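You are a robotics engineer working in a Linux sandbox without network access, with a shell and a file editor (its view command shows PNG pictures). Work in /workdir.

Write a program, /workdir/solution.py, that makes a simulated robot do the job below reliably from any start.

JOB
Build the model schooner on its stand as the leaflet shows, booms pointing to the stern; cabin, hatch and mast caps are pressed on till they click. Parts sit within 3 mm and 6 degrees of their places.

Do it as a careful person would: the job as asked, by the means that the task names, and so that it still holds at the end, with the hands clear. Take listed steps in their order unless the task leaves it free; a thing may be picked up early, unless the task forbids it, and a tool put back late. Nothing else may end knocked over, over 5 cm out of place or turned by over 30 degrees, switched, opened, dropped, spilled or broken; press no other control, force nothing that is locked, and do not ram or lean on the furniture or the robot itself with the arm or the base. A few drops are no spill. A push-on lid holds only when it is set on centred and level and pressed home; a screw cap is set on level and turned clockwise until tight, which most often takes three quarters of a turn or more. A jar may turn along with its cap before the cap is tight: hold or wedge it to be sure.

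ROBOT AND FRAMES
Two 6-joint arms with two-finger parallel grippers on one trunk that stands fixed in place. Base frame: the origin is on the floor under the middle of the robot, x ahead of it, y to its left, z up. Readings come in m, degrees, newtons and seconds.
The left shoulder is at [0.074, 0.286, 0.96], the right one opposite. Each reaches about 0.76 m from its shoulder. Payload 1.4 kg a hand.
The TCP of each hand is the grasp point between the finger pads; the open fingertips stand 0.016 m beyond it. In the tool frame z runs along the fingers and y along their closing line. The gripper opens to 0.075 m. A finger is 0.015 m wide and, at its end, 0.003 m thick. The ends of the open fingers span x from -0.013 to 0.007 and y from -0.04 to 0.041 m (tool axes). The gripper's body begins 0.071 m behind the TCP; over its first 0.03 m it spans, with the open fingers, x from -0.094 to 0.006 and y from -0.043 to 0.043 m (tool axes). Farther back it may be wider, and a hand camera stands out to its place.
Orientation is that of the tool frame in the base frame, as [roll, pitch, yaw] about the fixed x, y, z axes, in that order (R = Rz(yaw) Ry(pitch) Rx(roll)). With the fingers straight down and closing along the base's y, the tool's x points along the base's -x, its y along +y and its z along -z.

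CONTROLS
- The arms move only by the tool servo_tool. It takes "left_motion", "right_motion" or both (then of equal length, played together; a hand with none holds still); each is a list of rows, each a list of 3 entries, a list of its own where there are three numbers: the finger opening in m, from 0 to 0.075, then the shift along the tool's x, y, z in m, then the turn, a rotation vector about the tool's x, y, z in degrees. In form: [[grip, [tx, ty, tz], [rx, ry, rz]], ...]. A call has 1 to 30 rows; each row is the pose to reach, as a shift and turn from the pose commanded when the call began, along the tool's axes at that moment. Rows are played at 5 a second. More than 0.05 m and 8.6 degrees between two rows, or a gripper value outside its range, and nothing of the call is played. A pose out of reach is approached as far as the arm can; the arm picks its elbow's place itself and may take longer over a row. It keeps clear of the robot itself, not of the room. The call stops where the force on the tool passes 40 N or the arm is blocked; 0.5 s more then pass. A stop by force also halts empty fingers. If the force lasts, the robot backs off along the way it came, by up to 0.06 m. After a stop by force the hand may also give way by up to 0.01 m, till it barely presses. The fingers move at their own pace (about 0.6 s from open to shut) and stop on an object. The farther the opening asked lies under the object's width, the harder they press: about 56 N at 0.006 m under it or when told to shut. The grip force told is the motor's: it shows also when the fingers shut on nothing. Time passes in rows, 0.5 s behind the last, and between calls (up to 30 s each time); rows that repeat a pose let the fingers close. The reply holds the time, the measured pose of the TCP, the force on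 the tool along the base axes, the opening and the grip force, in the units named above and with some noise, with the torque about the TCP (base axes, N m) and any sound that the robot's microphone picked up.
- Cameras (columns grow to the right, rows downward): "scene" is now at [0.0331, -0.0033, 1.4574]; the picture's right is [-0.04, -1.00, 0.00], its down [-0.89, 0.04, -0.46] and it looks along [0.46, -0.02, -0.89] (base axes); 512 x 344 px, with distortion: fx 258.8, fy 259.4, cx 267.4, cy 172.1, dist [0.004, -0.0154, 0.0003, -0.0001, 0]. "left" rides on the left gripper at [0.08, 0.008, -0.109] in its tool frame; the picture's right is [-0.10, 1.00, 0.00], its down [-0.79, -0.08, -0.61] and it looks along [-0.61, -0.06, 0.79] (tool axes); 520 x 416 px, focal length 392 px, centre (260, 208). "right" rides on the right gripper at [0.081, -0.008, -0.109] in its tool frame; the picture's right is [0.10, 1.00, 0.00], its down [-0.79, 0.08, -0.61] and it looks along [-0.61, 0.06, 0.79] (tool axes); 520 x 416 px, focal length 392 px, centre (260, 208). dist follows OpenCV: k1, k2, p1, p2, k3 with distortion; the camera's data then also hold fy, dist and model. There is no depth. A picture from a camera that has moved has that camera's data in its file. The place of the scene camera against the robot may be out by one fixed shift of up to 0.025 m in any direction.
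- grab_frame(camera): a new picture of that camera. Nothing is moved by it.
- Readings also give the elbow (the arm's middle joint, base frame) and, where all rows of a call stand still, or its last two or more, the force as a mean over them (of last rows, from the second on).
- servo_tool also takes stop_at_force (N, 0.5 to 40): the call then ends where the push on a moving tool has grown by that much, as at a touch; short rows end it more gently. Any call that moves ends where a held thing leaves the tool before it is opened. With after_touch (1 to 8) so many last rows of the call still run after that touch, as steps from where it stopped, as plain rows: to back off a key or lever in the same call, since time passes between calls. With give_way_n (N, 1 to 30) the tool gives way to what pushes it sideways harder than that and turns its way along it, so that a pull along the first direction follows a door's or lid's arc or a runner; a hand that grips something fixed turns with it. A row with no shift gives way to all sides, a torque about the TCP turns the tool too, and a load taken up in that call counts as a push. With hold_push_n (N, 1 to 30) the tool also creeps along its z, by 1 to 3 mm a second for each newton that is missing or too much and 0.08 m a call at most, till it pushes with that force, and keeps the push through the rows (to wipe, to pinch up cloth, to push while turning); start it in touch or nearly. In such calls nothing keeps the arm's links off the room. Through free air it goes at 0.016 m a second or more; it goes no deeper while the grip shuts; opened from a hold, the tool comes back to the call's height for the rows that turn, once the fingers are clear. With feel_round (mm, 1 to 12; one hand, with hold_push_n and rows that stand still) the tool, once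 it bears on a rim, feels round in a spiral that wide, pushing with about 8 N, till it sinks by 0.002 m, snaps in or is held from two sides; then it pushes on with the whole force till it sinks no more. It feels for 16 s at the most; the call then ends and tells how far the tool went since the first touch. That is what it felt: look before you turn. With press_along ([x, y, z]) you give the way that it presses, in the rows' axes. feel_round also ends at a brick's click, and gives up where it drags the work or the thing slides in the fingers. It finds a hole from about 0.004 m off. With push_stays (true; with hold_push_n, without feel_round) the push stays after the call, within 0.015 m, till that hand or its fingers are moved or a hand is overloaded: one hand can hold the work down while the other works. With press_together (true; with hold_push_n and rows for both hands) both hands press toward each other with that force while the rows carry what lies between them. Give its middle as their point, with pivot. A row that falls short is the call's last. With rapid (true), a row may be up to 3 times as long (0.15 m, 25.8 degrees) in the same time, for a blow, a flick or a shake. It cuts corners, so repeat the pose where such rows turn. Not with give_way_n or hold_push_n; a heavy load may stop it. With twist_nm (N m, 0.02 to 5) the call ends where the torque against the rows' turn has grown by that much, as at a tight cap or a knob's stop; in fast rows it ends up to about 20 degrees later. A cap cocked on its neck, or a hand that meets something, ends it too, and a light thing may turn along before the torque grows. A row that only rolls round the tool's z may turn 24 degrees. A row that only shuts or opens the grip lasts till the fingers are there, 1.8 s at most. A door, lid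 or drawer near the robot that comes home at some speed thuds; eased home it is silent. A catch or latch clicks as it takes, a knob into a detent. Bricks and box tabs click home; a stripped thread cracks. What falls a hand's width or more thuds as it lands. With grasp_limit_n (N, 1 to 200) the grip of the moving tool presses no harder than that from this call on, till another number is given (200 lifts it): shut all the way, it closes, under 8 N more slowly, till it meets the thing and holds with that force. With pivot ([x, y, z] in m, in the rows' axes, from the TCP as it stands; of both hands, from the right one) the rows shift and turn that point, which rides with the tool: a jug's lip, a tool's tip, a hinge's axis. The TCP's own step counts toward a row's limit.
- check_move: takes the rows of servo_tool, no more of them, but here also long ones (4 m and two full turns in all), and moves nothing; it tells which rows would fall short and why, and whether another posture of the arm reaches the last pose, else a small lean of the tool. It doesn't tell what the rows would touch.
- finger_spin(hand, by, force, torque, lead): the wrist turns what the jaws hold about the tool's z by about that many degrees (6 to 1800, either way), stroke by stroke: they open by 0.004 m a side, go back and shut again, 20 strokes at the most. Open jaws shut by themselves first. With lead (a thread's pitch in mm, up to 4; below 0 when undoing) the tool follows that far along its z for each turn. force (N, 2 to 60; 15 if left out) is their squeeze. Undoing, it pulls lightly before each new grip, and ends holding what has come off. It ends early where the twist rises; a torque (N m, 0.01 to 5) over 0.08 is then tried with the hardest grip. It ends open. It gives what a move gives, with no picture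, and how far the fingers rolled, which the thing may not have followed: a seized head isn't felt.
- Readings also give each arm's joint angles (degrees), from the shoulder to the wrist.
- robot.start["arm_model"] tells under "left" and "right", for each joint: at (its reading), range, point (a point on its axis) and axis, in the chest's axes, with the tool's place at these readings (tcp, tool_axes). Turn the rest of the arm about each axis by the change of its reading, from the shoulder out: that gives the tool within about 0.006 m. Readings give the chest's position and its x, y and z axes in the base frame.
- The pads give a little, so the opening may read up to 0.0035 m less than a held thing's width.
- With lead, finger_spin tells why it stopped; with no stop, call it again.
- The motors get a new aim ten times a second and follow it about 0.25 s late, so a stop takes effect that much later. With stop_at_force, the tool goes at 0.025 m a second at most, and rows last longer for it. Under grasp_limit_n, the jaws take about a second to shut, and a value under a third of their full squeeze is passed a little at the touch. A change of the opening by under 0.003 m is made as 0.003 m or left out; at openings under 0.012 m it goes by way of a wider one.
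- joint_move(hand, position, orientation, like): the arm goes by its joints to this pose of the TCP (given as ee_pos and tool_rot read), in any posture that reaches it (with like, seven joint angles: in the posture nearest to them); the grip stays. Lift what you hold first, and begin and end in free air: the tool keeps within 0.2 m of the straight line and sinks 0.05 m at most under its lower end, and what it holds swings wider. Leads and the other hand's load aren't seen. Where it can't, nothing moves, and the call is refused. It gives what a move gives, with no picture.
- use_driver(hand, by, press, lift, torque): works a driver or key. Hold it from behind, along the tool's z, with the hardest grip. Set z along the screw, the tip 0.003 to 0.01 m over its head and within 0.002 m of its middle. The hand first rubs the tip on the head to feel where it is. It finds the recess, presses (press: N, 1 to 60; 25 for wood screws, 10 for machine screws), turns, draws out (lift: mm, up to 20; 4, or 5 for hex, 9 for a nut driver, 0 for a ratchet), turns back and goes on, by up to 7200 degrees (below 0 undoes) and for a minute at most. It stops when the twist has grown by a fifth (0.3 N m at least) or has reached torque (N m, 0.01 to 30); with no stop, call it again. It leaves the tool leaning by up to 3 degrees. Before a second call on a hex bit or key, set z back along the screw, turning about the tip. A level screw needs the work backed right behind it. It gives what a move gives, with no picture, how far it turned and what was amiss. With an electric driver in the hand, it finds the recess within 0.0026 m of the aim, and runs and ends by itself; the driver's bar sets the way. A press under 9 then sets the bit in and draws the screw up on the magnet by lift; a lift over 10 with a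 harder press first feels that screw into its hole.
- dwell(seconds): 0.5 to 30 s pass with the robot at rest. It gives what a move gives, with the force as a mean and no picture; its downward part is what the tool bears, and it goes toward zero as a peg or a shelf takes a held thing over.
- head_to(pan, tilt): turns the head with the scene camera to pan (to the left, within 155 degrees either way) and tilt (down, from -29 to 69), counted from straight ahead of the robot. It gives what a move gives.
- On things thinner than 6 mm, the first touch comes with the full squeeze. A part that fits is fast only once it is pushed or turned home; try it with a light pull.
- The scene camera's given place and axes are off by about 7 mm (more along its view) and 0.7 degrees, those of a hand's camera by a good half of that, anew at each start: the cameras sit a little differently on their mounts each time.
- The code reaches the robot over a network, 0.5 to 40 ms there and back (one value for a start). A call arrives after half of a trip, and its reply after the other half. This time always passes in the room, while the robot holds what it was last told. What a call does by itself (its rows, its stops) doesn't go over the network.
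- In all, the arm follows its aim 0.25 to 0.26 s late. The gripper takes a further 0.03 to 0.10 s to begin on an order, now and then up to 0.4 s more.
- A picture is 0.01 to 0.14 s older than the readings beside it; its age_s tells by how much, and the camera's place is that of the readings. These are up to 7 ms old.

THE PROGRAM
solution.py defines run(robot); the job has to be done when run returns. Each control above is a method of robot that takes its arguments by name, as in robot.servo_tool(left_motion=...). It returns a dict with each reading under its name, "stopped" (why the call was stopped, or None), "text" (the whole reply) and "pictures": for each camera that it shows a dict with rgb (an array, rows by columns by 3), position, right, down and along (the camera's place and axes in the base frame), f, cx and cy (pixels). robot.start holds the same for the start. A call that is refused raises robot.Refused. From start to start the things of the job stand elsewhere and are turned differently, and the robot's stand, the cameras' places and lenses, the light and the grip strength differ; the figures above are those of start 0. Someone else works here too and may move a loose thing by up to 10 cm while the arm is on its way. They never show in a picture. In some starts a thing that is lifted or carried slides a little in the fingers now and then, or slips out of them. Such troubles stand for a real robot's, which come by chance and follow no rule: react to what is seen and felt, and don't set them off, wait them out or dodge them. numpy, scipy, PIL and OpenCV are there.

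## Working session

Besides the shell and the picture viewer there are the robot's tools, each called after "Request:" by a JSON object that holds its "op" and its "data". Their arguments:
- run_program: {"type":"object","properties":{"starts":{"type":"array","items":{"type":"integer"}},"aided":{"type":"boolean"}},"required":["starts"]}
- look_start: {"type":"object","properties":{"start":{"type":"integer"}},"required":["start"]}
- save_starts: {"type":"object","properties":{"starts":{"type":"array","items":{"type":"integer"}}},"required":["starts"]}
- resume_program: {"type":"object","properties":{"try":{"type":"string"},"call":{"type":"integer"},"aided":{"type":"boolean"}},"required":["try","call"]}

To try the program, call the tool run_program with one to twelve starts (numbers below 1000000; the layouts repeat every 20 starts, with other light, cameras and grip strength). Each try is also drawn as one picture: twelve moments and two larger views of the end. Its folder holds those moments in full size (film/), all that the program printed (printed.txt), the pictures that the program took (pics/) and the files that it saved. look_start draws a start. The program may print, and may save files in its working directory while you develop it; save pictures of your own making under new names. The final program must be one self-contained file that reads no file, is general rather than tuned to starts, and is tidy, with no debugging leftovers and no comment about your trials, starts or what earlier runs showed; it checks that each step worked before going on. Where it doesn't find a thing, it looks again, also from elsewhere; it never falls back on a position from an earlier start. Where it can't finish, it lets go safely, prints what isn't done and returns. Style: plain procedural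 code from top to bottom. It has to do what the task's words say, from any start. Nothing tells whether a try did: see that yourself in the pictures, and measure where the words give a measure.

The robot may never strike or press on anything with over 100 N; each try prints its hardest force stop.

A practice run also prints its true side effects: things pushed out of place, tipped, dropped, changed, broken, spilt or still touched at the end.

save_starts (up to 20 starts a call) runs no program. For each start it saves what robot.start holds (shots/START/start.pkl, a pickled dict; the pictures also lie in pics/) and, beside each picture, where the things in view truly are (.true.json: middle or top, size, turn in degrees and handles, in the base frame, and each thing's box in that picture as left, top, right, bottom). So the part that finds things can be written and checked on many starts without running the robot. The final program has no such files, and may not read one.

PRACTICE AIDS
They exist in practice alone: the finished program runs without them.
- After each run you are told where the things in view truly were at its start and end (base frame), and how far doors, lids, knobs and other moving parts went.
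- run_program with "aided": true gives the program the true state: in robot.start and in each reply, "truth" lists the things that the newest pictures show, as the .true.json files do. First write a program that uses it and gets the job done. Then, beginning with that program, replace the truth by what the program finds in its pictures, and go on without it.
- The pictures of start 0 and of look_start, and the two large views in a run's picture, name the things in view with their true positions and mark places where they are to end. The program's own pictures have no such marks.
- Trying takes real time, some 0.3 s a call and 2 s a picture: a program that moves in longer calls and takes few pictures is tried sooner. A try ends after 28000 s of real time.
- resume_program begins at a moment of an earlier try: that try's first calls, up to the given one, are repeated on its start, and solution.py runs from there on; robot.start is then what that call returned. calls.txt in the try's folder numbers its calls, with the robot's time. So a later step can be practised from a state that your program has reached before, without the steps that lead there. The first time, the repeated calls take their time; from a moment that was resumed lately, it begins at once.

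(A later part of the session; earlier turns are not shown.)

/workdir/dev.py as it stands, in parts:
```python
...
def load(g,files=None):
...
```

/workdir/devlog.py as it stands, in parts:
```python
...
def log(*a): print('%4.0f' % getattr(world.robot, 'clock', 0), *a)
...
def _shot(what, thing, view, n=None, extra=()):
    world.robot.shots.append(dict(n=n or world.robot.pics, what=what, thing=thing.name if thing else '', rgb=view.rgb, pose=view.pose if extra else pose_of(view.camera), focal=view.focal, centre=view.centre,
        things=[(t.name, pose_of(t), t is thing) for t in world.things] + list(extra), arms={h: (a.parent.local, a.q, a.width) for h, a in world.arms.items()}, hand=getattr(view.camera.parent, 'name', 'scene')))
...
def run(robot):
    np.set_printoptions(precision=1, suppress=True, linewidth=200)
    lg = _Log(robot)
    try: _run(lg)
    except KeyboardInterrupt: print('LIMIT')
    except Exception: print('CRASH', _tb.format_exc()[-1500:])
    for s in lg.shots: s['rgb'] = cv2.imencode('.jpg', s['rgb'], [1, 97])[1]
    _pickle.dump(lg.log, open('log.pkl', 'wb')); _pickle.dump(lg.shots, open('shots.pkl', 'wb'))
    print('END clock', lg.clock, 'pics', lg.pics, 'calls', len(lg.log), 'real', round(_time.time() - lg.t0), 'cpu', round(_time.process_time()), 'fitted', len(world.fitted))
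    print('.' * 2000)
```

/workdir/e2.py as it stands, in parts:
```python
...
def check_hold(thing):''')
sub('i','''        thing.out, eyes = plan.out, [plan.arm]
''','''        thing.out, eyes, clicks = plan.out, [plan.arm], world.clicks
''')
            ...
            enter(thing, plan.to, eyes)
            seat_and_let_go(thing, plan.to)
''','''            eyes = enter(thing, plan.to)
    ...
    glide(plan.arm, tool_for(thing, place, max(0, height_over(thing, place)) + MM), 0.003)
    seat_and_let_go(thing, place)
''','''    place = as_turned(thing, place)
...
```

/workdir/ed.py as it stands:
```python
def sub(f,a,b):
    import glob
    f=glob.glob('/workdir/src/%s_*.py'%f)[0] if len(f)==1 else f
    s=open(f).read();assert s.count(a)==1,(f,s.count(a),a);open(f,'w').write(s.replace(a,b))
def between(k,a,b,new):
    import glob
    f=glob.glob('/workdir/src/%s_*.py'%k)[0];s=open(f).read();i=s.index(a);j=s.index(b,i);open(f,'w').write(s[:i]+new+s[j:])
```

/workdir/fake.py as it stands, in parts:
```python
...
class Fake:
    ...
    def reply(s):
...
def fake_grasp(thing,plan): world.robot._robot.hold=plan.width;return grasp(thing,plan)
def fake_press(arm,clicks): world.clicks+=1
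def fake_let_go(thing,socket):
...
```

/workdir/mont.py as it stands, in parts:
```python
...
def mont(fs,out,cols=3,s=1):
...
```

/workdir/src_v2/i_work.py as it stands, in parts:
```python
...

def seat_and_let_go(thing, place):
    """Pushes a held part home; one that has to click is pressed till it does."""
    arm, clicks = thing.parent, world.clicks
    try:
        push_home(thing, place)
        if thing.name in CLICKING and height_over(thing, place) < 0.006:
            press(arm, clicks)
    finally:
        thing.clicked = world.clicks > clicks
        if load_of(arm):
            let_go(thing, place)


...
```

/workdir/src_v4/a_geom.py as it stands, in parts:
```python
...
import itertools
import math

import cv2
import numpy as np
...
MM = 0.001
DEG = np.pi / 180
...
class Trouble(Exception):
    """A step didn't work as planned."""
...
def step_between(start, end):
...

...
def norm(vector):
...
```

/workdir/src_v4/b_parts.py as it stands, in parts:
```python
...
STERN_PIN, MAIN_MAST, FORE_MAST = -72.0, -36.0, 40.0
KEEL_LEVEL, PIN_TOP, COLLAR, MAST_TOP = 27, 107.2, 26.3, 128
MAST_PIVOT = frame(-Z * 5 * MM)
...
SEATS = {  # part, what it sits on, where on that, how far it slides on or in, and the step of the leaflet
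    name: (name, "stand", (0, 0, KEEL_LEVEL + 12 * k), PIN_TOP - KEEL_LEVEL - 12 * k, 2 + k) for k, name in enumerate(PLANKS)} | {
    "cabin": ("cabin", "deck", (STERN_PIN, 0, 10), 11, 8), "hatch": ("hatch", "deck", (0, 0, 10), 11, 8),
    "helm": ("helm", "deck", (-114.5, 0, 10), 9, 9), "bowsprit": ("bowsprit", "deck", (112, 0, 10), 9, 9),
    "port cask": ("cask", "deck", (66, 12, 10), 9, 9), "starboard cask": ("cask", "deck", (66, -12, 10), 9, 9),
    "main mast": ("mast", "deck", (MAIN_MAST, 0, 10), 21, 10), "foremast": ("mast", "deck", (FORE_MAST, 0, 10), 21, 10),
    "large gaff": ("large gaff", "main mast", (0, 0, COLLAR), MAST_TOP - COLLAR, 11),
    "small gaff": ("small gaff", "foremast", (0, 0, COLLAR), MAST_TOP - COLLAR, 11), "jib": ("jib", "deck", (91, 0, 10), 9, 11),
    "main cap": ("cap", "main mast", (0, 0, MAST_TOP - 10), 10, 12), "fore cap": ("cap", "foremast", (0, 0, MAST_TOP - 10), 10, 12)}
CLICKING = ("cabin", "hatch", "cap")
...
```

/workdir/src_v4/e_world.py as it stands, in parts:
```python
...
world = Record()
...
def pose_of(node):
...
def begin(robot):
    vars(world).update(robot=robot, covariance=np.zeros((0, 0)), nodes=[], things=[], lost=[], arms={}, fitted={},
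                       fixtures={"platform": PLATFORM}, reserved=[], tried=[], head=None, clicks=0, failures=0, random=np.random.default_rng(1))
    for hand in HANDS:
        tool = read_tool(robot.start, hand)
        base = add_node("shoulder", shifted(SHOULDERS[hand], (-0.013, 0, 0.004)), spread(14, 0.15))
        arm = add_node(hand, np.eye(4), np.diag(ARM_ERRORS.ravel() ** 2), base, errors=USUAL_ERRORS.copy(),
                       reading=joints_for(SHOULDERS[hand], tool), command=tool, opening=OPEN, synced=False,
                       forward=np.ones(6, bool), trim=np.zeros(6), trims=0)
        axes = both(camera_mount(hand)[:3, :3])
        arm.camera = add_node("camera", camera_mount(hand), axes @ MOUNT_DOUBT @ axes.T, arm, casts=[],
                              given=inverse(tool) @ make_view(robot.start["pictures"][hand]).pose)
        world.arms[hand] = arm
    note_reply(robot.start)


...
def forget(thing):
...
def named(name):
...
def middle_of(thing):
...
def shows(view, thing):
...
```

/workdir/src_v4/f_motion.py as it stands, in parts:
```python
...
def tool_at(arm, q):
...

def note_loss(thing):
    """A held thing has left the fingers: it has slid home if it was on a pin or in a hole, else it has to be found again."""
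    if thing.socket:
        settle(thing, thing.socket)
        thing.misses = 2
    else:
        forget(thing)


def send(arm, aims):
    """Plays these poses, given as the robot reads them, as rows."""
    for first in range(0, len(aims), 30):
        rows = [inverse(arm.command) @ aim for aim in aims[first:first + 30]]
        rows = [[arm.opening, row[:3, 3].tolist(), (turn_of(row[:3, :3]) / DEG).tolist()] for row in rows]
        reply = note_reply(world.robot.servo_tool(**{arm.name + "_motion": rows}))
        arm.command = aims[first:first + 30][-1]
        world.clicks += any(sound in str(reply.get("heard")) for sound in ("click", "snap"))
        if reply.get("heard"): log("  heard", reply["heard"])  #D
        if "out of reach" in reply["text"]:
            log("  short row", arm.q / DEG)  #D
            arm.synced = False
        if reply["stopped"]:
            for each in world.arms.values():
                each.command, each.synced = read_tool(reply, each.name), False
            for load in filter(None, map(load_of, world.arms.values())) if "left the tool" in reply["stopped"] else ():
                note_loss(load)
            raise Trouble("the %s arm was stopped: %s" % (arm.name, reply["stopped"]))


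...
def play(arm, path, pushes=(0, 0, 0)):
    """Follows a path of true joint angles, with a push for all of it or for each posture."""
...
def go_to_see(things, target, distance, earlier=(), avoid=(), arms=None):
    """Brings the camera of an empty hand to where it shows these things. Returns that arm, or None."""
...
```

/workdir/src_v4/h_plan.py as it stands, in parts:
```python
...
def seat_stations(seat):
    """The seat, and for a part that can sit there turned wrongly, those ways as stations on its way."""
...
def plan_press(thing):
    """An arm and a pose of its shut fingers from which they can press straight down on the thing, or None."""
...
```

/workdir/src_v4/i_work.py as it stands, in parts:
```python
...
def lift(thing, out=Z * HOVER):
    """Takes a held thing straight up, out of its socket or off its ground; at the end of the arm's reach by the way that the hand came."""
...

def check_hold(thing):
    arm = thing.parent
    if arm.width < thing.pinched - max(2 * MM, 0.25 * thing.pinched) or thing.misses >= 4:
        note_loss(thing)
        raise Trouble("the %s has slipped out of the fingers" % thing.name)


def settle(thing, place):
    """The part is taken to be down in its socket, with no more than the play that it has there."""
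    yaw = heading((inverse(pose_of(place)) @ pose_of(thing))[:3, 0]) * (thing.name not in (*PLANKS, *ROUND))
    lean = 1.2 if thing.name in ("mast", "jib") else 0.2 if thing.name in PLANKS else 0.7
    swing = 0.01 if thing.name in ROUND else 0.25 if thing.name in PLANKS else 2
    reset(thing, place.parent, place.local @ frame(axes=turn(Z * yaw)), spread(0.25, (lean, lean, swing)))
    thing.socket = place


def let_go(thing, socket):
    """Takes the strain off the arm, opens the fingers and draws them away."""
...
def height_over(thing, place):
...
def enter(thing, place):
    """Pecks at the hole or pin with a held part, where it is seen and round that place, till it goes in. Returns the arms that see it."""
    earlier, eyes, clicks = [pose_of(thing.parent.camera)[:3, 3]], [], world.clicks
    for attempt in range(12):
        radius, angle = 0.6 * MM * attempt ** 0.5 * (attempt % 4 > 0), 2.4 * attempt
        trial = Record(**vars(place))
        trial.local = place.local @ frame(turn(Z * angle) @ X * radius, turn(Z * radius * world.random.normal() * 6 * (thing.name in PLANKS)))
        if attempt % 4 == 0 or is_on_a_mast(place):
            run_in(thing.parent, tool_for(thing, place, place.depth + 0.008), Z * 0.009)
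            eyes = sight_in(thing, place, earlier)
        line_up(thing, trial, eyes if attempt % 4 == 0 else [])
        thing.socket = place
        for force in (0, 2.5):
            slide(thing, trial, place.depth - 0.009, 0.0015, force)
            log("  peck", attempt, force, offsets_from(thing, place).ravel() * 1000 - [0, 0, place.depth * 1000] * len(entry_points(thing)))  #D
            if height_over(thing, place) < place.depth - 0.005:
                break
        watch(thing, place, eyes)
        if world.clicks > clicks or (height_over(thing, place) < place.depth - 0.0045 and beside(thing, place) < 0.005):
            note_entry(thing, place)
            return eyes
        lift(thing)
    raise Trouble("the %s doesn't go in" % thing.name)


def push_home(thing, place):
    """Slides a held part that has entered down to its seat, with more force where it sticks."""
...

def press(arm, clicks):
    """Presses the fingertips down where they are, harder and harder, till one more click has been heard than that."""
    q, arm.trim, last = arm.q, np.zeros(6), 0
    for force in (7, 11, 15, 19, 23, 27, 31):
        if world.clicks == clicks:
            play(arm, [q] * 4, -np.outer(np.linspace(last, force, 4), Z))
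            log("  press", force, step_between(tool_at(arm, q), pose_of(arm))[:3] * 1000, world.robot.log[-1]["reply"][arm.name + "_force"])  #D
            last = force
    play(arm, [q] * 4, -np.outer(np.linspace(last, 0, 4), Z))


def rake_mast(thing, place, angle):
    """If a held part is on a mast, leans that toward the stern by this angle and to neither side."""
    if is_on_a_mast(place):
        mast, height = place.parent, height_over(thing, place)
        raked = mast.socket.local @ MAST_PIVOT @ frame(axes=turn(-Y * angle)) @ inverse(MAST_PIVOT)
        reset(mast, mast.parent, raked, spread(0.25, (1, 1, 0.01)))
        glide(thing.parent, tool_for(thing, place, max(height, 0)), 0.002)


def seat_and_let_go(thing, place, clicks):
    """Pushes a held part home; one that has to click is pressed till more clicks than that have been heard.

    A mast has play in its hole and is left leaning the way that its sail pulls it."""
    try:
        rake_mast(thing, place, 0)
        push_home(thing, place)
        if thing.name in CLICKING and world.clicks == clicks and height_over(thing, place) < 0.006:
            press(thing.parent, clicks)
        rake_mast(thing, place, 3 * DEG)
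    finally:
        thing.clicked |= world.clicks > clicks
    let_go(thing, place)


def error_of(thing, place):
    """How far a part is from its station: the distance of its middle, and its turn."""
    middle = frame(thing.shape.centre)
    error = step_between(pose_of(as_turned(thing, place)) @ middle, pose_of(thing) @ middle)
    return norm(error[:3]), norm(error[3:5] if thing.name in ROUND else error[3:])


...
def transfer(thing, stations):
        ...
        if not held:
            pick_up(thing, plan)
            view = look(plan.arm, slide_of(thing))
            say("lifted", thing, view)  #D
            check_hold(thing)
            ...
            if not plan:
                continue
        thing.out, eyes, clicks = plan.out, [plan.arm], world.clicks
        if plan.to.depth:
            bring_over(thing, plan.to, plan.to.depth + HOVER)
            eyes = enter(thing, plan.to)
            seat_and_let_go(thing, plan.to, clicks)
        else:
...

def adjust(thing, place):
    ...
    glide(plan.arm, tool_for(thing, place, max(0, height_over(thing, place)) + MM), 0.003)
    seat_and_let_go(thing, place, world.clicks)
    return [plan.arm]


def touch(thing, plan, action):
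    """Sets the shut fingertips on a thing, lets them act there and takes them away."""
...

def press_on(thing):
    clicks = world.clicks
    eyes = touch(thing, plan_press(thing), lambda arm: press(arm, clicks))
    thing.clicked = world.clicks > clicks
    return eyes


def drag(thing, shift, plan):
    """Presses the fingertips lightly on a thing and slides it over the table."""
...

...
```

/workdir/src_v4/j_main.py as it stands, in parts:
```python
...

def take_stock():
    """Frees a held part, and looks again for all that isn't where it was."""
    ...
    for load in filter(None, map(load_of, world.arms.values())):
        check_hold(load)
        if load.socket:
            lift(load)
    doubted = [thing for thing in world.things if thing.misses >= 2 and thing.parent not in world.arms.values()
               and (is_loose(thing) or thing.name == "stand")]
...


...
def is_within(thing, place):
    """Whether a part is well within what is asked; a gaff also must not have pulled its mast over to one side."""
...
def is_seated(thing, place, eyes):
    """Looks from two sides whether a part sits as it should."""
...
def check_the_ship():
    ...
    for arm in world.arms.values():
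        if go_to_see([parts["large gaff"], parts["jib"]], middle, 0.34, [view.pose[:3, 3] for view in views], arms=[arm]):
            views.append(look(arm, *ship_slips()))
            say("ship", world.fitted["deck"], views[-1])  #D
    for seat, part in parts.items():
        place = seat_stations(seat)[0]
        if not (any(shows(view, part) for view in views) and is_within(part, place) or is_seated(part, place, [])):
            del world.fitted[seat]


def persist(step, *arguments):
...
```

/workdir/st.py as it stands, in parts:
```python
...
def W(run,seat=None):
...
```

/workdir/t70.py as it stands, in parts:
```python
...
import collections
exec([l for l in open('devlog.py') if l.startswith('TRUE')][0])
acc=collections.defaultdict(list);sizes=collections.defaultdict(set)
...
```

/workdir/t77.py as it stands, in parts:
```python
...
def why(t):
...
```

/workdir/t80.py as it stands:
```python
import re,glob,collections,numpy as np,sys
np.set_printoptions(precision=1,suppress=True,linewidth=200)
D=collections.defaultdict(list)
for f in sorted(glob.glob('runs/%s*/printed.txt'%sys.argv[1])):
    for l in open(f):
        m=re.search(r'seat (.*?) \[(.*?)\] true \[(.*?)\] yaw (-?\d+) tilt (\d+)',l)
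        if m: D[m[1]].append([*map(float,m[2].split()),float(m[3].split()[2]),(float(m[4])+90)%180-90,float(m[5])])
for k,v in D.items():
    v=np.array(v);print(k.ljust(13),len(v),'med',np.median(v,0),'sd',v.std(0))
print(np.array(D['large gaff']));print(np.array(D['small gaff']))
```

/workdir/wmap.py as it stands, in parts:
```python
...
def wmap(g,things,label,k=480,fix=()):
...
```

```bash
cd /workdir; grep -h heard runs/01[67]_start*/printed.txt | awk '{$1="";print}' | sort | uniq -c; grep -B14 -A22 "heard.*pop" runs/017_start198/printed.txt | grep -v "TROUBLE\|#" | sed 's/  */ /g' | cut -c1-120 | head -50; python t80.py 017 | cut -c1-170
```

```text
      1  heard pop
     49  heard snap
      2  heard thud
1310 run in 0.5 6.7
1313 peck 1 0 [-0.2 0.8 -2.1]
1315 peck 1 2.5 [-0.6 0.9 -4.9]
1315 seen [-0.2 0.4 -5.3]
1318 down 0 [0.4 0.3 6. ]
1320 down 1 [ 0.4 -0.1 3.9]
1321 down 2 [-0.4 -0.2 1.6]
1323 press 7 [-0.2 -0.7 -1.2] [1.2, -1.2, 11.9]
1324 press 11 [-0.6 -0.2 -2.7] [0.2, -1.6, 16.7]
1325 press 15 [-1.4 0. -4. ] [0.3, -1.5, 19.8]
1327 heard snap
1327 press 19 [-3.4 1.1 -6.5] [1.7, -3.1, 18.4]
1329 heard pop
1333 slipped hatch 0.7 0.98 [-0. -0.1 2. 0.4 2.2 -0.2]
1333 slipped hatch 0.93 1.01 [ 0.3 0. -0.1 -0.3 -1.2 0.6]
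1333 seat hatch [-0.2 -0.3 2. -0.8 0.1 -0.5]
1333 FITTED hatch
1333 room helm 5.3 ['mast'] None
1333 mast right legs 1 value 9.1 width 7.5 tilt 83 to [ 378.6 -232.1 747. ]
1378 grip miss [ 0.2 -0.4 2.4]
1381 grip miss [-0. 0.1 -1.2]
1382 width 6.6 of 7.5 moved [ 0. -0.1 0.9]
1396 put [-0.2 -0. 1.6 -0.1 0.2 0.1]
Trouble: there is no way to move the helm
1400 helm right legs 3 value 13.1 width 10.8 tilt 4 to [ 314.7 -424.7 772.4]
keel          11 med [-0.2  0.   0.   0.   0.   0.1  0.4  0.   0. ] sd [ 0.2  0.1  0.1  0.1  0.2  0.1  2.9 12.9 33.9]
red plank     10 med [0.1 0.  0.  0.  0.  0.1 0.2 0.  0. ] sd [0.1 0.1 0.1 0.  0.  0.1 0.3 0.7 0. ]
white plank   10 med [0.1 0.  0.  0.  0.  0.  0.2 0.  0. ] sd [0.1 0.  0.1 0.  0.1 0.1 0.3 0.6 0. ]
yellow plank  10 med [0.  0.1 0.1 0.  0.  0.  0.2 0.  0. ] sd [ 0.2  0.1  0.2  0.1  0.1  0.   0.2  0.6 54. ]
blue plank    10 med [0.  0.  0.1 0.  0.  0.  0.3 0.  0. ] sd [0.1 0.1 0.1 0.  0.1 0.1 0.2 0.6 0. ]
deck          10 med [0.  0.  0.  0.  0.  0.1 0.3 0.  0. ] sd [0.2 0.1 0.1 0.1 0.1 0.1 0.2 0.6 0. ]
cabin         8 med [ 0.1  0.   0.6 -0.4  0.3 -0.1  1.6  0.   0. ] sd [0.1 0.1 0.3 0.4 0.4 0.2 0.3 0.5 0. ]
helm          7 med [ 0.1  0.2  0.1  0.1  0.2  0.  -0.2  0.   0. ] sd [0.3 0.2 0.1 0.3 0.4 0.6 0.2 0.6 0. ]
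bowsprit      9 med [-0.1  0.1  0.2 -0.5 -0.3  0.  -0.1  0.   0. ] sd [0.2 0.1 0.2 0.3 0.3 0.4 0.3 0.8 0. ]
cask          16 med [ 0.1  0.1  0.2 -0.1  0.2  0.   0.4 -9.   0. ] sd [ 0.2  0.2  0.4  0.8  0.4  3.1  0.3 57.6  0. ]
mast          16 med [ 0.  -0.1  0.1  0.   0.1  0.  -0.1 13.5  0. ] sd [ 0.2  0.2  0.2  0.2  0.3  2.4  0.2 40.2  0. ]
large gaff    21 med [ 0.1  0.1  1.8 -0.1 -0.2 -0.1  2.4  0.   3. ] sd [0.2 0.2 1.  0.5 0.4 2.  0.5 2.2 0.9]
small gaff    16 med [ 0.1  0.2  1.8 -0.3  0.  -0.8  2.3 -0.5  4. ] sd [0.2 0.2 0.7 0.4 0.5 6.6 0.5 6.7 0.7]
jib           7 med [ 0.1  0.1  0.  -0.3  0.  -0.7  0.   0.   0. ] sd [0.1 0.1 0.1 0.2 0.4 1.  0.3 0.7 0.3]
hatch         2 med [ 0.  -0.1  0.9 -1.1  0.2  0.5  0.9 -0.5  0. ] sd [0.  0.  0.2 0.8 0.  0.7 0.4 0.5 0. ]
[[ 0.   0.   2.2  0.7 -0.4  0.1  3.2 -1.   2. ]
 [ 0.1  0.1  0.4  0.2  0.   0.3  2.  -1.   3. ]
 [ 0.1  0.   2.7 -0.2 -0.2  0.1  2.5  0.   2. ]
 [-0.   0.7  0.9 -0.8  0.8 -1.9  2.7  0.   4. ]
 [ 0.3 -0.   0.3 -0.  -0.2 -1.2  2.  -1.   4. ]
 [ 0.3 -0.   3.1  0.3 -0.9 -0.7  2.7 -1.   2. ]
 [ 0.2  0.2  2.1 -0.2  0.2 -0.1  2.7 -1.   3. ]
 [ 0.5  0.1  2.7 -1.4  0.5 -1.   2.4  0.   4. ]
 [ 0.2  0.3  0.4 -0.1 -0.2  2.2  2.7  3.   5. ]
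 [ 0.3  0.2  2.6  0.2 -0.   0.2  2.5 -1.   3. ]
 [ 0.   0.2  0.5  0.3 -0.2 -1.3  2.8 -3.   3. ]
 [-0.  -0.1  1.3 -0.5 -0.3 -3.5  1.8 -5.   4. ]
 [-0.   0.1  0.4  0.2  0.3  1.4  1.8  0.   4. ]
 [ 0.4  0.1  2.5 -0.4 -0.2 -0.4  2.7 -1.   3. ]
 [-0.1  0.1  2.4  0.  -0.7  1.   2.2  1.   3. ]
 [-0.1  0.3  3.  -0.2 -0.4  0.2  2.1  0.   3. ]
 [-0.   0.1  2.5 -0.4 -0.1 -0.7  2.   0.   3. ]
 [-0.1  0.1  0.2 -0.1 -0.2  0.9  1.1  1.   3. ]
 [ 0.4  0.1  0.3 -0.  -0.1 -0.3  3.1  0.   2. ]
 [ 0.2 -0.2  1.6 -0.9 -0.5 -7.7  1.7 -8.   5. ]
 [ 0.2  0.   1.8 -0.5 -0.   1.2  2.1  1.   5. ]]
[[  0.   -0.    2.6  -1.4   0.2  -2.4   1.6  -4.    4. ]
 [  0.    0.1   1.7  -0.3   0.2  -1.3   2.4  -2.    3. ]
 [  0.    0.2   2.3  -0.5  -0.2  -0.2   3.1   0.    3. ]
 [  0.   -0.1   0.3  -0.1   0.4  -1.6   2.   -2.    5. ]
 [  0.5   0.2   2.6  -0.5  -0.3   0.4   3.2   0.    5. ]
 [  0.2   0.2   0.4   0.    0.   -1.9   2.9   0.    5. ]
 [  0.2   0.1   1.6  -0.6  -0.4  -0.5   2.9  -1.    3. ]
 [  0.5   0.2   2.6  -0.5  -1.3 -20.4   3.2 -20.    3. ]
 [  0.1   0.2   2.4  -0.2  -0.6  -0.2   2.3   1.    4. ]
 [  0.2   0.2   2.   -0.3   0.3  -1.2   2.3   0.    4. ]
 [ -0.   -0.4   1.6  -1.   -0.4 -10.9   2.5 -12.    3. ]
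 [  0.    0.2   0.8  -0.    0.4  -0.4   2.3  -1.    4. ]
 [ -0.3   0.5   2.3  -0.4  -1.  -16.3   2.1 -16.    4. ]
 [ -0.    0.2   1.9  -0.2   0.    1.    2.    1.    4. ]
 [  0.1   0.4   1.5   0.1   0.3   5.8   1.8   6.    4. ]
 [  0.3   0.1   1.6  -0.3  -0.    1.5   2.2   1.    5. ]]
```

```bash
cd /workdir; cat > e_tmp.py <<'E'
from ed import *
sub('devlog.py',"rgb=view.rgb, pose","rgb=cv2.imencode('.jpg', view.rgb, [1, 92])[1], pose")
sub('devlog.py',"    for s in lg.shots: s['rgb'] = cv2.imencode('.jpg', s['rgb'], [1, 97])[1]\n","")
sub('a',"import math\n","import math\nimport re\n")
sub('b',"KEEL_LEVEL, PIN_TOP, COLLAR, MAST_TOP = 27, 107.2, 26.3, 128","KEEL_LEVEL, PIN_TOP, COLLAR, GAFF_LEVEL, MAST_TOP = 27, 107.2, 26.3, 28.2, 128")
sub('b','"main mast", (0, 0, COLLAR), MAST_TOP - COLLAR','"main mast", (0, 0, GAFF_LEVEL), MAST_TOP - GAFF_LEVEL')
sub('b','"foremast", (0, 0, COLLAR), MAST_TOP - COLLAR','"foremast", (0, 0, GAFF_LEVEL), MAST_TOP - GAFF_LEVEL')
sub('b','"main mast", (0, 0, MAST_TOP - 10), 10','"main mast", (0, 0, MAST_TOP - 8), 8')
sub('b','"foremast", (0, 0, MAST_TOP - 10), 10','"foremast", (0, 0, MAST_TOP - 8), 8')
sub('e',"head=None, clicks=0, failures","head=None, failures")
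between('f','def note_loss(thing):','def send(','''def note_sound(arm, heard):
    """A snap tells that the part at the hand has clicked home, a pop that it has come off again."""
    parts = [thing for thing in world.things if thing.name in CLICKING and thing.socket]
    for sound in re.findall("click|snap|pop", str(heard)) if parts else ():
        min(parts, key=lambda part: norm(middle_of(part) - pose_of(arm)[:3, 3])).clicked = sound != "pop"


''')
sub('f','''        world.clicks += any(sound in str(reply.get("heard")) for sound in ("click", "snap"))\n''','''        note_sound(arm, reply.get("heard"))\n''')
sub('f',"                note_loss(load)\n","                load.pinched = np.inf\n")
between('i','def check_hold(thing):','def settle(','''def has_slipped(thing):
    return thing.parent.width < min(thing.pinched - 2 * MM, 0.75 * thing.pinched) or thing.misses >= 4


def check_hold(thing):
    if has_slipped(thing):
        raise Trouble("the %s has slipped out of the fingers" % thing.name)


''')
sub('i',"    earlier, eyes, clicks = [pose_of(thing.parent.camera)[:3, 3]], [], world.clicks\n","    earlier, eyes = [pose_of(thing.parent.camera)[:3, 3]], []\n")
sub('i',"        if world.clicks > clicks or (height","        if thing.clicked or (height")
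between('i','def press(arm, clicks):','def rake_mast','''def press(arm, thing):
    """Presses the fingertips down where they are, harder and harder, till the part clicks."""
    q, arm.trim, last = arm.q, np.zeros(6), 0
    for force in (7, 11, 15, 19, 23, 27, 31):
        if not thing.clicked:
            play(arm, [q] * 4, -np.outer(np.linspace(last, force, 4), Z))
            log("  press", force, step_between(tool_at(arm, q), pose_of(arm))[:3] * 1000, world.robot.log[-1]["reply"][arm.name + "_force"])  #D
            last = force
    play(arm, [arm.q] * 4, -np.outer(np.linspace(0.7 * last, 0, 4), Z))


''')
between('i','def seat_and_let_go(','def error_of','''def seat_and_let_go(thing, place):
    """Pushes a held part home, till it clicks if it has to. A mast has play in its hole and is left leaning as its sail pulls it."""
    rake_mast(thing, place, 0)
    push_home(thing, place)
    if thing.name in CLICKING and not thing.clicked and height_over(thing, place) < 0.006:
        press(thing.parent, thing)
    rake_mast(thing, place, 3 * DEG)
    let_go(thing, place)


''')
sub('i',"        thing.out, eyes, clicks = plan.out, [plan.arm], world.clicks\n","        thing.out, eyes = plan.out, [plan.arm]\n")
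sub('i',"seat_and_let_go(thing, plan.to, clicks)","seat_and_let_go(thing, plan.to)")
sub('i',"seat_and_let_go(thing, place, world.clicks)","seat_and_let_go(thing, place)")
between('i','def press_on(thing):','def drag(','''def press_on(thing):
    return touch(thing, plan_press(thing), lambda arm: press(arm, thing))


''')
sub('j','''        check_hold(load)
        if load.socket:
            lift(load)
''','''        if has_slipped(load):
            note_loss(load)
        elif load.socket and load.clicked:
            let_go(load, load.socket)
        elif load.socket:
            lift(load)
''')
sub('j','def take_stock():','''def note_loss(thing):
    """A held thing has left the fingers: it has slid home if it was on a pin or in a hole, else it has to be found again."""
    thing.misses = 2
    let_go(thing, thing.socket)
    if not thing.socket:
        forget(thing)


def take_stock():''')
sub('j','''    for seat, part in parts.items():
        place = seat_stations(seat)[0]
        if not (any(shows(view, part) for view in views) and is_within(part, place) or is_seated(part, place, [])):
            del world.fitted[seat]
''','''    for seat, part in parts.items():
        place = seat_stations(seat)[0]
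        sits = any(shows(view, part) for view in views) and is_within(part, place) or is_seated(part, place, [])
        if not sits or (part.name in CLICKING and not part.clicked):
            del world.fitted[seat]
''')
sub('j','go_to_see([parts["large gaff"], parts["jib"]], middle','go_to_see([world.fitted[seat] for seat in ("deck", "main mast", "foremast")], middle')
sub('fake.py',"def fake_press(arm,clicks): world.clicks+=1","def fake_press(arm,thing): thing.clicked=True")
E
python e_tmp.py; grep -n "clicks" src/*.py; tail -2 /tmp/again.txt | cut -c1-100; cat t77.py; cat wmap.py | head -20
```

```text
src/i_work.py:327:    """Presses the fingertips down where they are, harder and harder, till the part clicks."""
src/i_work.py:347:    """Pushes a held part home, till it clicks if it has to. A mast has play in its hole and is left leaning as its sail pulls it."""
from st import *
def why(t):
    g=grips_of(t.name);P=pose_of(t);d=t.socket.depth if t.socket else 0
    print(t.name,rpy(P),d,'tray',rpy(pose_of(named('tray')[0])),'leaflet',rpy(pose_of(named('leaflet')[0])),'site',rpy(world.site))
    for a in world.arms.values():
        T=P@g.poses;r=np.isfinite(strain(a,T));out=[int(r.sum())]
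        c=rough_costs(a,T,g.widths,d,boxed([([PLATFORM],0)]),MM);out.append(int(np.isfinite(c).sum()))
        for k,b in [*world.fixtures.items(),*[(o.name,(o.shape,pose_of(o))) for o in world.things if o is not t]]:
            n=int(np.isfinite(rough_costs(a,T,g.widths,d,boxed([([b],0)]),MM)).sum())
            if n<out[1]: out.append((k,n))
        print(a.name,out,int(np.isfinite(rough_costs(a,T,g.widths,d,obstacles_for(a,[t],PARKED),MM)).sum()))
if __name__=='__main__':
    W('v/dry/%s.pkl'%sys.argv[1]);why([t for t in named(sys.argv[2]) if t not in world.fitted.values()][0])
"""top view of things (name, pose) -> image"""
import numpy as np,cv2
COL={'black':(40,40,40),'red':(40,40,220),'white':(255,255,255),'yellow':(0,220,240),'blue':(200,100,40),'green':(40,160,40),'pale wood':(150,200,230),'wood':(60,120,190),'dark wood':(40,60,110),'brass':(0,170,230),'cloth':(255,0,255)}
def wmap(g,things,label,k=480,fix=()):
    im=np.full((int(.75*k),int(1.1*k),3),170,np.uint8);px=lambda p:np.int32(np.c_[(.52-p[:,1])*k,(.88-p[:,0])*k])
    for x in np.arange(.2,.9,.1): cv2.line(im,*map(tuple,px(np.array([[x,-1],[x,1]])).tolist()),(155,155,155))
    for y in(.3,-.3):
        for r in(.5,.6): cv2.circle(im,px(np.array([[.05,y]]))[0].tolist(),int(r*k),(130,130,130))
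    B=[(g['carry'](p,s.points),s.colour,n) for n,p,*_ in things for s in g['SHAPES'][n].solids]
    for pts,c,n in sorted(B,key=lambda b:b[0][:,2].max()):
        if n=='leaflet': cv2.polylines(im,[cv2.convexHull(px(pts))],True,(255,255,255))
        else: cv2.fillConvexPoly(im,cv2.convexHull(px(pts)),COL[c])
    cv2.putText(im,label,(3,14),0,.5,(0,0,0));return im
if __name__=='__main__':
    import dev;dev.load(globals());from dev import *;from mont import mont
    mont([wmap(globals(),pickle.load(open(f,'rb'))['things'],f[5:-10]) for a in sys.argv[1:] for f in sorted(glob.glob('runs/%s*/world.pkl'%a))],'v/a.png',4)
```

```bash
cd /workdir; export OMP_NUM_THREADS=1 OPENBLAS_NUM_THREADS=1; cat > t81.py <<'E'
from t77 import *
from wmap import wmap
from mont import mont
ims=[]
for run,seat in (('017_start184','helm'),('017_start193','helm'),('017_start187','hatch'),('017_start186','port_cask')):
    W(run,seat);t=[t for t in named(SEATS[seat.replace('_',' ')][0]) if t not in world.fitted.values()][0];why(t)
    ims.append(wmap(globals(),[(t.name,pose_of(t)) for t in world.things],run))
    print([ (a.parent.local[:3,3]*1000,a.errors[0]/DEG) for a in world.arms.values()])
mont(ims,'v/a.png',2)
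E
python t81.py; grep -A14 "FITTED hatch" runs/017_start184/printed.txt | cut -c1-100;  grep -A24 "FITTED hatch" runs/017_start193/printed.txt | grep -v TROUBLE| cut -c1-100
```

```text
helm [ 705.7 -354.8  746.9 -100.6  -88.9 -155.7] 0 tray [ 600.2 -288.4  763.9   -0.     0.1    1.8] leaflet [743.8   2.6 740.2   0.   -0.   -1.9] site [ 474.8  -24.3  741.    -0.2   -0.1 -115.9]
left [0, 0] 0
right [459, 3, ('tray', 0), ('jib', 2), ('small gaff', 0)] 0
[(array([ 51.4, 297.1, 959. ]), array([ 1.1,  0.2,  0.4,  1.9, -0.6, -2.6])), (array([  43.1, -308. ,  962.4]), array([-0. ,  0.1, -0.1, -1.4,  2.5,  0.7]))]
helm [ 726.8 -251.4  747.6   83.1  -83.1  148.2] 0 tray [ 617.2 -282.2  763.9   -0.     0.     4.6] leaflet [736.3 -18.3 740.2  -0.   -0.    5.9] site [433.7   9.8 740.8  -0.2  -0.  -85.4]
left [0, 0] 0
right [454, 0] 0
[(array([ 62. , 295.8, 960.1]), array([-0.6,  0.7, -0. ,  3.4,  0.7,  3.2])), (array([  54.1, -306.8,  960.5]), array([-0.2, -0.4,  0.4,  1.1,  0.5,  3.6]))]
hatch [ 176.3 -239.7  740.7   -0.3   -1.   -82.3] 0 tray [ 476.3 -248.4  764.    -0.1    0.1    1.8] leaflet [643.2   5.2 740.2  -0.    0.   -1.3] site [ 403.1   76.7  740.7   -0.1   -0.1 -117.4]
left [707, 0] 0
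right [2499, 105] 7
[(array([ 45.7, 300.7, 962.4]), array([-0.2,  0.3,  0.1, -1.6,  0.7,  4.8])), (array([  55.8, -297.7,  961.9]), array([ 0.1,  0.4,  0.4,  0.3, -0.7,  3.5]))]
cask [ 575.4 -416.6  748.4    0.8   -1.1    0.8] 0 tray [ 532.7 -262.4  763.5   -0.1    0.2   -6.6] leaflet [733.8  83.4 740.2  -0.    0.  -12.2] site [525.9  -6.5 740.5  -0.2   0.  -86.9]
left [0, 0] 0
right [251, 75, ('tray', 64), ('jib', 40), ('small gaff', 57)] 20
[(array([ 61. , 299.5, 961.3]), array([-0.7,  0.2,  0.1,  0.9,  0.4,  0.3])), (array([  39.8, -300.4,  963.8]), array([-1.3,  0.2, -0.2, -3. ,  2.6, -4. ]))]
1198 FITTED hatch
1198   room helm inf [] None
Trouble: there is no way to move the helm
1198 TROUBLE 
1198   room helm 17.1 ['mast', 'mast'] None
1198 mast right legs 1  value 8.5 width 7.5 tilt 80 to [338.5 -86.6 747. ]
1241   #187 hover mast 0.72/1.06/119 s5 n4 err [10 -2  0]
1243   #188 hover mast 0.77/1.11/121 s2 n4 err [10 -2  0]
1246   grip miss [ 0.  -0.2  0.7]
1247   width 6.7 of 7.5 moved [-0.4  0.3 -2. ]
1250   #189 lifted mast 0.81/0.99/84 s1 n3 err [ 9 -2 -1]
1258   #190 over mast 0.56/0.81/84 s5 n2 err [15  2 -1]
1264   put [-0.9 -0.4  2.  -0.2  0.2  0.1]
1268   #191 put down mast 0.42/0.79/121 s1 n2 err [15  2  0]
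Trouble: there is no way to move the helm
1516 FITTED hatch
1516   room helm 17.6 [] [-52.  30.   0.]
Trouble: the fingertips can't get at the helm
1516   room helm 16.5 [] [-86.6  50.    0. ]
Trouble: the fingertips can't get at the helm
1516   room helm 16.4 [] [-86.6  50.    0. ]
1549   #211 touch helm BAD 0.28/0.48/82 s2 n2 bad tray err [12  4  1]
1557   touched [ 2.8  1.5 -0.8]
1564   dragged [-95.9  47.8 -13. ] [-86.6  50.    0. ]
Trouble: there is no way to move the helm
1574   #212 confirm helm BAD 0.02/0.02/81 s0 n4 err [109 -43   1]
1578   #213 confirm helm BAD 0.03/0.04/70 s0 n4 err [109 -43   1]
1588   #214 survey n2
1598   #215 survey n7
1606   #216 survey n4
1623   inspect helm [ 726.7 -251.7  748.7] #217 #218 helm 0.38/0.66/15 helm 0.39/0.65/13
1623 THINGS missing [] off ('stand', array([13,  5, -1])) ('mast', array([12,  5,  0])) ('mast', arr
1623   room helm 17.3 [] [-86.6  50.    0. ]
1635   #219 touch helm 0.32/0.53/81 s4 n2 err [13  5  1]
1643   touched [ 1.6 -2.3  0.8]
1649   dragged [-98.4  49.9 -13.9] [-86.6  50.    0. ]
Trouble: there is no way to move the helm
```

View /workdir/v/a.png

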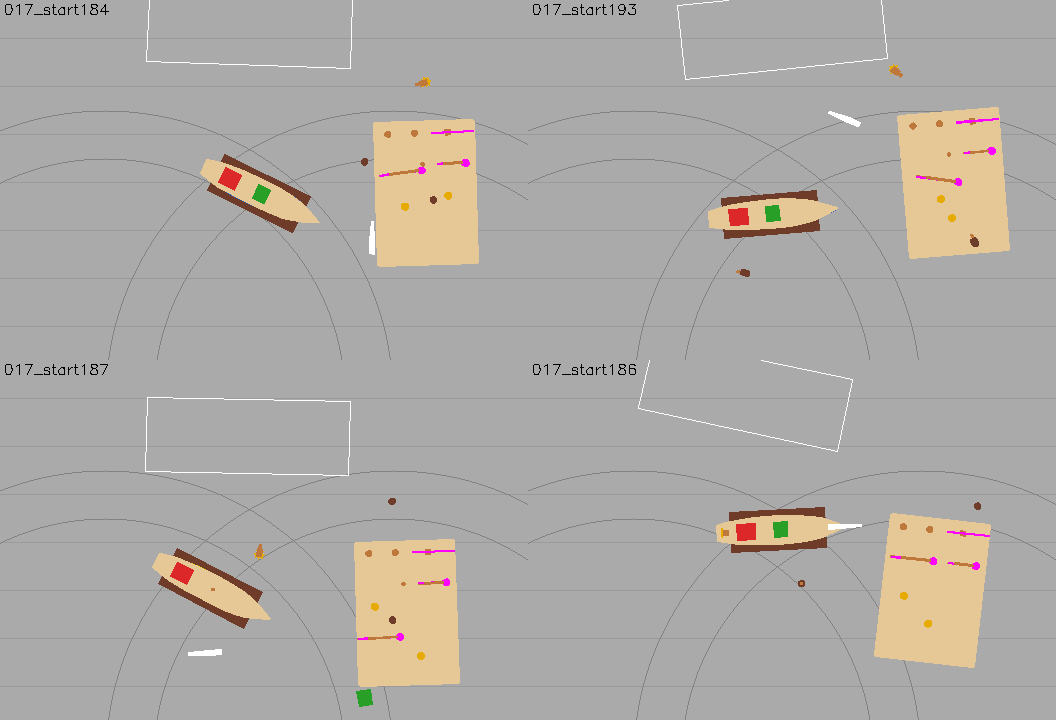

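```bash
cd /workdir; grep -h -A3 "dragged" runs/01[67]_start*/printed.txt | grep "dragged\|confirm" | sed 's/  */ /g' | cut -c1-90; grep -A9 "snatch" runs/01[67]_start*/printed.txt | grep "snatch\|width\|lifted" | sed 's/  */ /g;s/.printed.txt//' | cut -c6-110 | head -30; python - <<'E'
import pickle,numpy as np
L=pickle.load(open('/workdir/v/layouts.pkl','rb'))
for n in range(20):
    print(n,[(t['name'][-5:],*(np.round(t['centre'][:2],2)).tolist()) for t in L[n] if t['centre'][2]<.76 and (t['centre'][0]<.24 or min(np.hypot(t['centre'][0]-.06,t['centre'][1]-s*.3) for s in(1,-1))>.58)],end=' ')
E
grep "inspect hatch" runs/01*_start1[468]7/printed.txt | cut -c1-120
```

```text
 856 dragged [29.5 0.7 -0.4] [30. 0. 0.]
 867 #132 confirm deck 0.69/1.01/210 s10 n1 err [12 -3 0]
 891 dragged [ 25.5 -14.1 0. ] [ 26. -15. 0.]
 903 #134 confirm deck 0.70/1.04/257 s3 n1 err [13 -2 0]
 593 dragged [-29.7 -16.1 -1.3] [-26. -15. 0.]
 603 #83 confirm white 0.74/1.09/167 s9 n3 err [11 -5 0]
 604 dragged [-53.8 -30.1 -1.8] [-52. -30. 0.]
 615 #95 confirm white 0.66/1.01/161 s1 n3 err [14 -5 0]
 572 dragged [35.7 -2. -6.7] [30. 0. 0.]
 583 #79 confirm helm BAD 0.19/0.24/79 s24 n5 bad red pl err [-27 -10 -11]
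 446 dragged [-38.3 25.4 -8.2] [-26. 15. 0.]
 456 #59 confirm helm BAD 0.36/0.57/73 s47 n14 bad mast err [ 41 -21 0]
 528 dragged [-40.2 2.3 -6.8] [-30. 0. 0.]
 540 #67 confirm helm BAD 0.15/0.33/83 s18 n8 bad red pl err [25 3 -6]
 763 dragged [-57.1 29.2 -2.1] [-52. 30. 0.]
 772 #103 confirm white 0.71/1.06/147 s4 n2 err [2 5 0]
1004 dragged [28.6 -0.3 0.3] [30. 0. 0.]
1017 #152 confirm deck 0.67/0.92/255 s5 n1 err [ 3 -10 0]
1718 dragged [34. -1.3 -2.8] [30. 0. 0.]
1732 #250 confirm bowspr 0.71/1.06/126 s25 n4 err [-4 -9 -1]
1123 dragged [-90. 51.2 -2.2] [-86.6 50. 0. ]
1132 #171 confirm white BAD 0.09/0.30/169 s7 n2 err [ 6 -2 0]
 675 dragged [-26.6 -14.8 -0.6] [-26. -15. 0.]
 685 #94 confirm white 0.73/1.08/174 s10 n2 err [18 -4 0]
1080 dragged [-103.6 0.2 -2.2] [-100. 0. 0.]
 518 dragged [29.3 14.9 -0.8] [26. 15. 0.]
 530 #68 confirm red pl 0.77/1.13/130 s13 n9 bad large err [10 -5 0]
 697 dragged [-129.9 -71.5 -12. ] [-121.2 -70. 0. ]
 707 #92 confirm white BAD 0.03/0.05/168 s0 n2 err [139 66 2]
 764 dragged [-121.9 -70.1 -1.6] [-121.2 -70. 0. ]
 774 #99 confirm white BAD 0.09/0.37/177 s7 n2 err [12 -5 2]
 714 dragged [-30.6 -0.3 -0.1] [-30. 0. 0.]
 724 #111 confirm white 0.66/1.01/164 s3 n2 err [23 6 0]
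 828 dragged [-28.3 -15.4 -1.3] [-26. -15. 0.]
 838 #108 confirm white 0.73/1.07/177 s2 n2 err [10 -4 0]
 876 dragged [-67. -31.5 -20.4] [-52. -30. 0.]
 886 #113 confirm white BAD 0.15/0.24/170 s1 n1 err [80 36 0]
 942 dragged [-97.8 -50.3 -19.4] [-86.6 -50. 0. ]
 953 #120 confirm white BAD 0.16/0.24/174 s16 n2 err [91 39 0]
1018 dragged [-58.1 -31.8 -6.4] [-52. -30. 0.]
1029 #127 confirm white 0.82/1.18/172 s6 n2 err [11 3 1]
1564 dragged [-95.9 47.8 -13. ] [-86.6 50. 0. ]
1574 #212 confirm helm BAD 0.02/0.02/81 s0 n4 err [109 -43 1]
1649 dragged [-98.4 49.9 -13.9] [-86.6 50. 0. ]
1660 #220 confirm helm BAD 0.02/0.03/82 s0 n7 err [116 -48 1]
1790 dragged [-93.6 45.2 -13.9] [-86.6 50. 0. ]
1801 #233 confirm helm BAD 0.02/0.03/80 s1 n3 err [106 -42 1]
1855 dragged [-96. 45. -13.8] [-86.6 50. 0. ]
 717 dragged [-56.8 30.5 -3.6] [-52. 30. 0.]
017_start180:1732 snatch bowsprit right skew 0
017_start180-1762 width 66.7 of 68.0 moved [-1. 0.1 -0.3]
017_start188:1752 snatch cask right skew 38
017_start188-1798 width 0.0 of 13.7 moved [ 0.1 0.3 -3.8]
017_start198:1615 snatch bowsprit right skew 0
017_start198-1655 width 6.6 of 9.5 moved [ 0.6 -0.7 1.1]
017_start198-1656 bowsprit right legs 1 value 7.8 width 9.5 tilt 11 to [ 504.2 -105.5 749.9]
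0 [(' deck', 0.21, 0.22), (' helm', 0.56, -0.0)] 1 [('plank', 0.66, 0.26)] 2 [('plank', 0.74, 0.32)] 3 [(' deck', 0.21, 0.46), (' cask', 0.66, -0.24)] 4 [(' helm', 0.72, -0.36)] 5 [('plank', 0.65, 0.32), (' cask', 0.66, -0.3)] 6 [('plank', 0.67, 0.24)] 7 [('plank', 0.22, -0.11), (' deck', 0.22, 0.27), ('hatch', 0.19, -0.24), ('plank', 0.66, 0.35)] 8 [(' keel', 0.23, 0.13), (' deck', 0.24, 0.5)] 9 [(' cask', 0.66, -0.22)] 10 [] 11 [('plank', 0.68, 0.55), (' deck', 0.24, 0.54), (' cask', 0.66, -0.02), ('sprit', 0.59, -0.02)] 12 [] 13 [(' helm', 0.74, -0.24), ('sprit', 0.64, -0.14)] 14 [(' keel', 0.24, -0.06), (' cask', 0.62, -0.12)] 15 [('sprit', 0.63, -0.14)] 16 [(' helm', 0.61, -0.12), (' cask', 0.58, -0.04), ('sprit', 0.67, -0.28)] 17 [] 18 [('plank', 0.7, 0.24)] 19 [('plank', 0.66, 0.34)] runs/015_start147/printed.txt: 199   inspect hatch [ 187.6 -240.5  739.9] #26 #27 hatch 0.67/0.98/53 hatch 0.67/0.98/52
runs/015_start147/printed.txt:1533   inspect hatch [ 183.9 -228.4  739.7] #220 #221 hatch 0.68/1.00/53 hatch 0.68/1.01/5
runs/015_start147/printed.txt:1613   inspect hatch [ 182.8 -218.5  752.6] #229 #230 hatch 0.70/0.99/47 hatch 0.36/0.62/1
runs/017_start187/printed.txt: 199   inspect hatch [ 177.7 -239.2  739.4] #26 #27 hatch 0.62/0.97/56 hatch 0.62/0.97/56
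```

```bash
cd /workdir; ls runs/017_start187 runs/017_start187/film | head -30; ls runs/016_start167 2>/dev/null | head -3; tail -1 /tmp/again.txt | cut -c1-100
```

```text
runs/017_start187:
calls.txt
film
film.png
pics
printed.txt
solution.py
state_blue_plank_359.pkl
state_cabin_431.pkl
state_deck_393.pkl
state_hatch_476.pkl
state_keel_107.pkl
state_red_plank_171.pkl
state_white_plank_224.pkl
state_yellow_plank_322.pkl
world.pkl

runs/017_start187/film:
00_0s.png
01_46s.png
02_81s.png
03_116s.png
04_194s.png
05_274s.png
06_379s.png
07_471s.png
08_590s.png
09_736s.png
10_955s.png
11_1169s.png
```

```bash
cd /workdir; python - <<'E'
import cv2,glob,numpy as np
a=cv2.imread('/workdir/runs/017_start187/film/04_194s.png');print(a.shape)
P=sorted(glob.glob('/workdir/runs/017_start187/pics/*.png'))[3:]
b=[cv2.imread(P[k]) for k in (25,26)]
a=cv2.resize(a,(int(a.shape[1]*416/a.shape[0]),416))
cv2.imwrite('/workdir/v/a.png',np.hstack([a]+b))
E
```

```text
(400, 640, 3)
```

View /workdir/v/a.png

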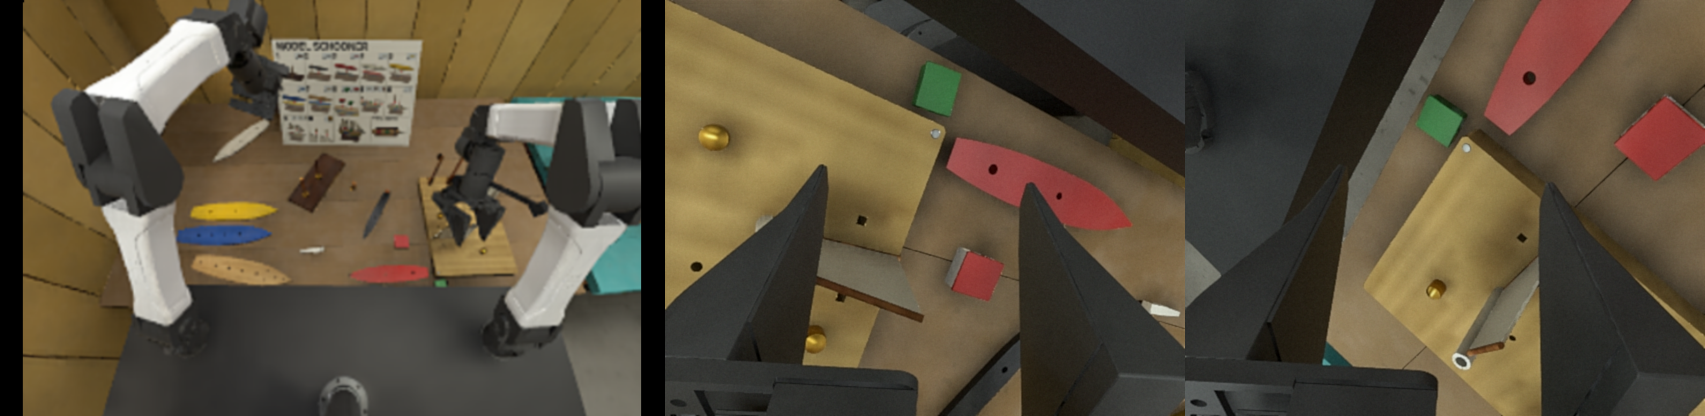

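```bash
cd /workdir; for r in 015 016 017; do grep -h '"shoulder"' $(ls -d runs/${r}_*|head -1)/solution.py; python - $r <<'E'
import sys,glob,re,numpy as np
M=[]
for f in glob.glob('/workdir/runs/%s*/printed.txt'%sys.argv[1]):
    E=[list(map(int,m.split())) for m in re.findall(r'err \[([-\d ]+)\]',open(f).read())]
    if E: M.append(np.median(E,0))
print(np.array(M).T.astype(int).tolist())
E
done; tail -1 /tmp/again.txt | cut -c1-100
```

```text
        base = add_node("shoulder", shifted(SHOULDERS[hand], (-0.013, 0, 0.004)), spread(14, 0.15))
[[9, 1, -1, 6, 7, 9, 7, -6, 11, 8, 6, 5], [-5, 1, -3, -11, -2, -2, -3, 4, 12, -6, -4, 3], [0, 1, 0, 0, 0, 0, 0, 0, 0, 0, 0, 0]]
        base = add_node("shoulder", shifted(SHOULDERS[hand], (-0.013, 0, 0.004)), spread(14, 0.15))
[[2, 6, 3, 10, 7, 1, 10, 10, 6, 4, 14, 11], [-3, 0, -2, -4, -2, -2, -3, -4, 4, 2, 5, -3], [0, 0, 0, 0, 0, 0, 0, 0, 0, 0, 0, 0]]
        base = add_node("shoulder", shifted(SHOULDERS[hand], (-0.013, 0, 0.004)), spread(14, 0.15))
[[10, 13, 5, 2, 9, 3, 0, 12, 6, 11, 21, 12], [-3, -1, 0, -1, -4, -9, -10, 4, 4, -2, 8, 5], [0, 0, 0, 0, 0, 0, 0, 0, 0, 0, 0, 0]]
```

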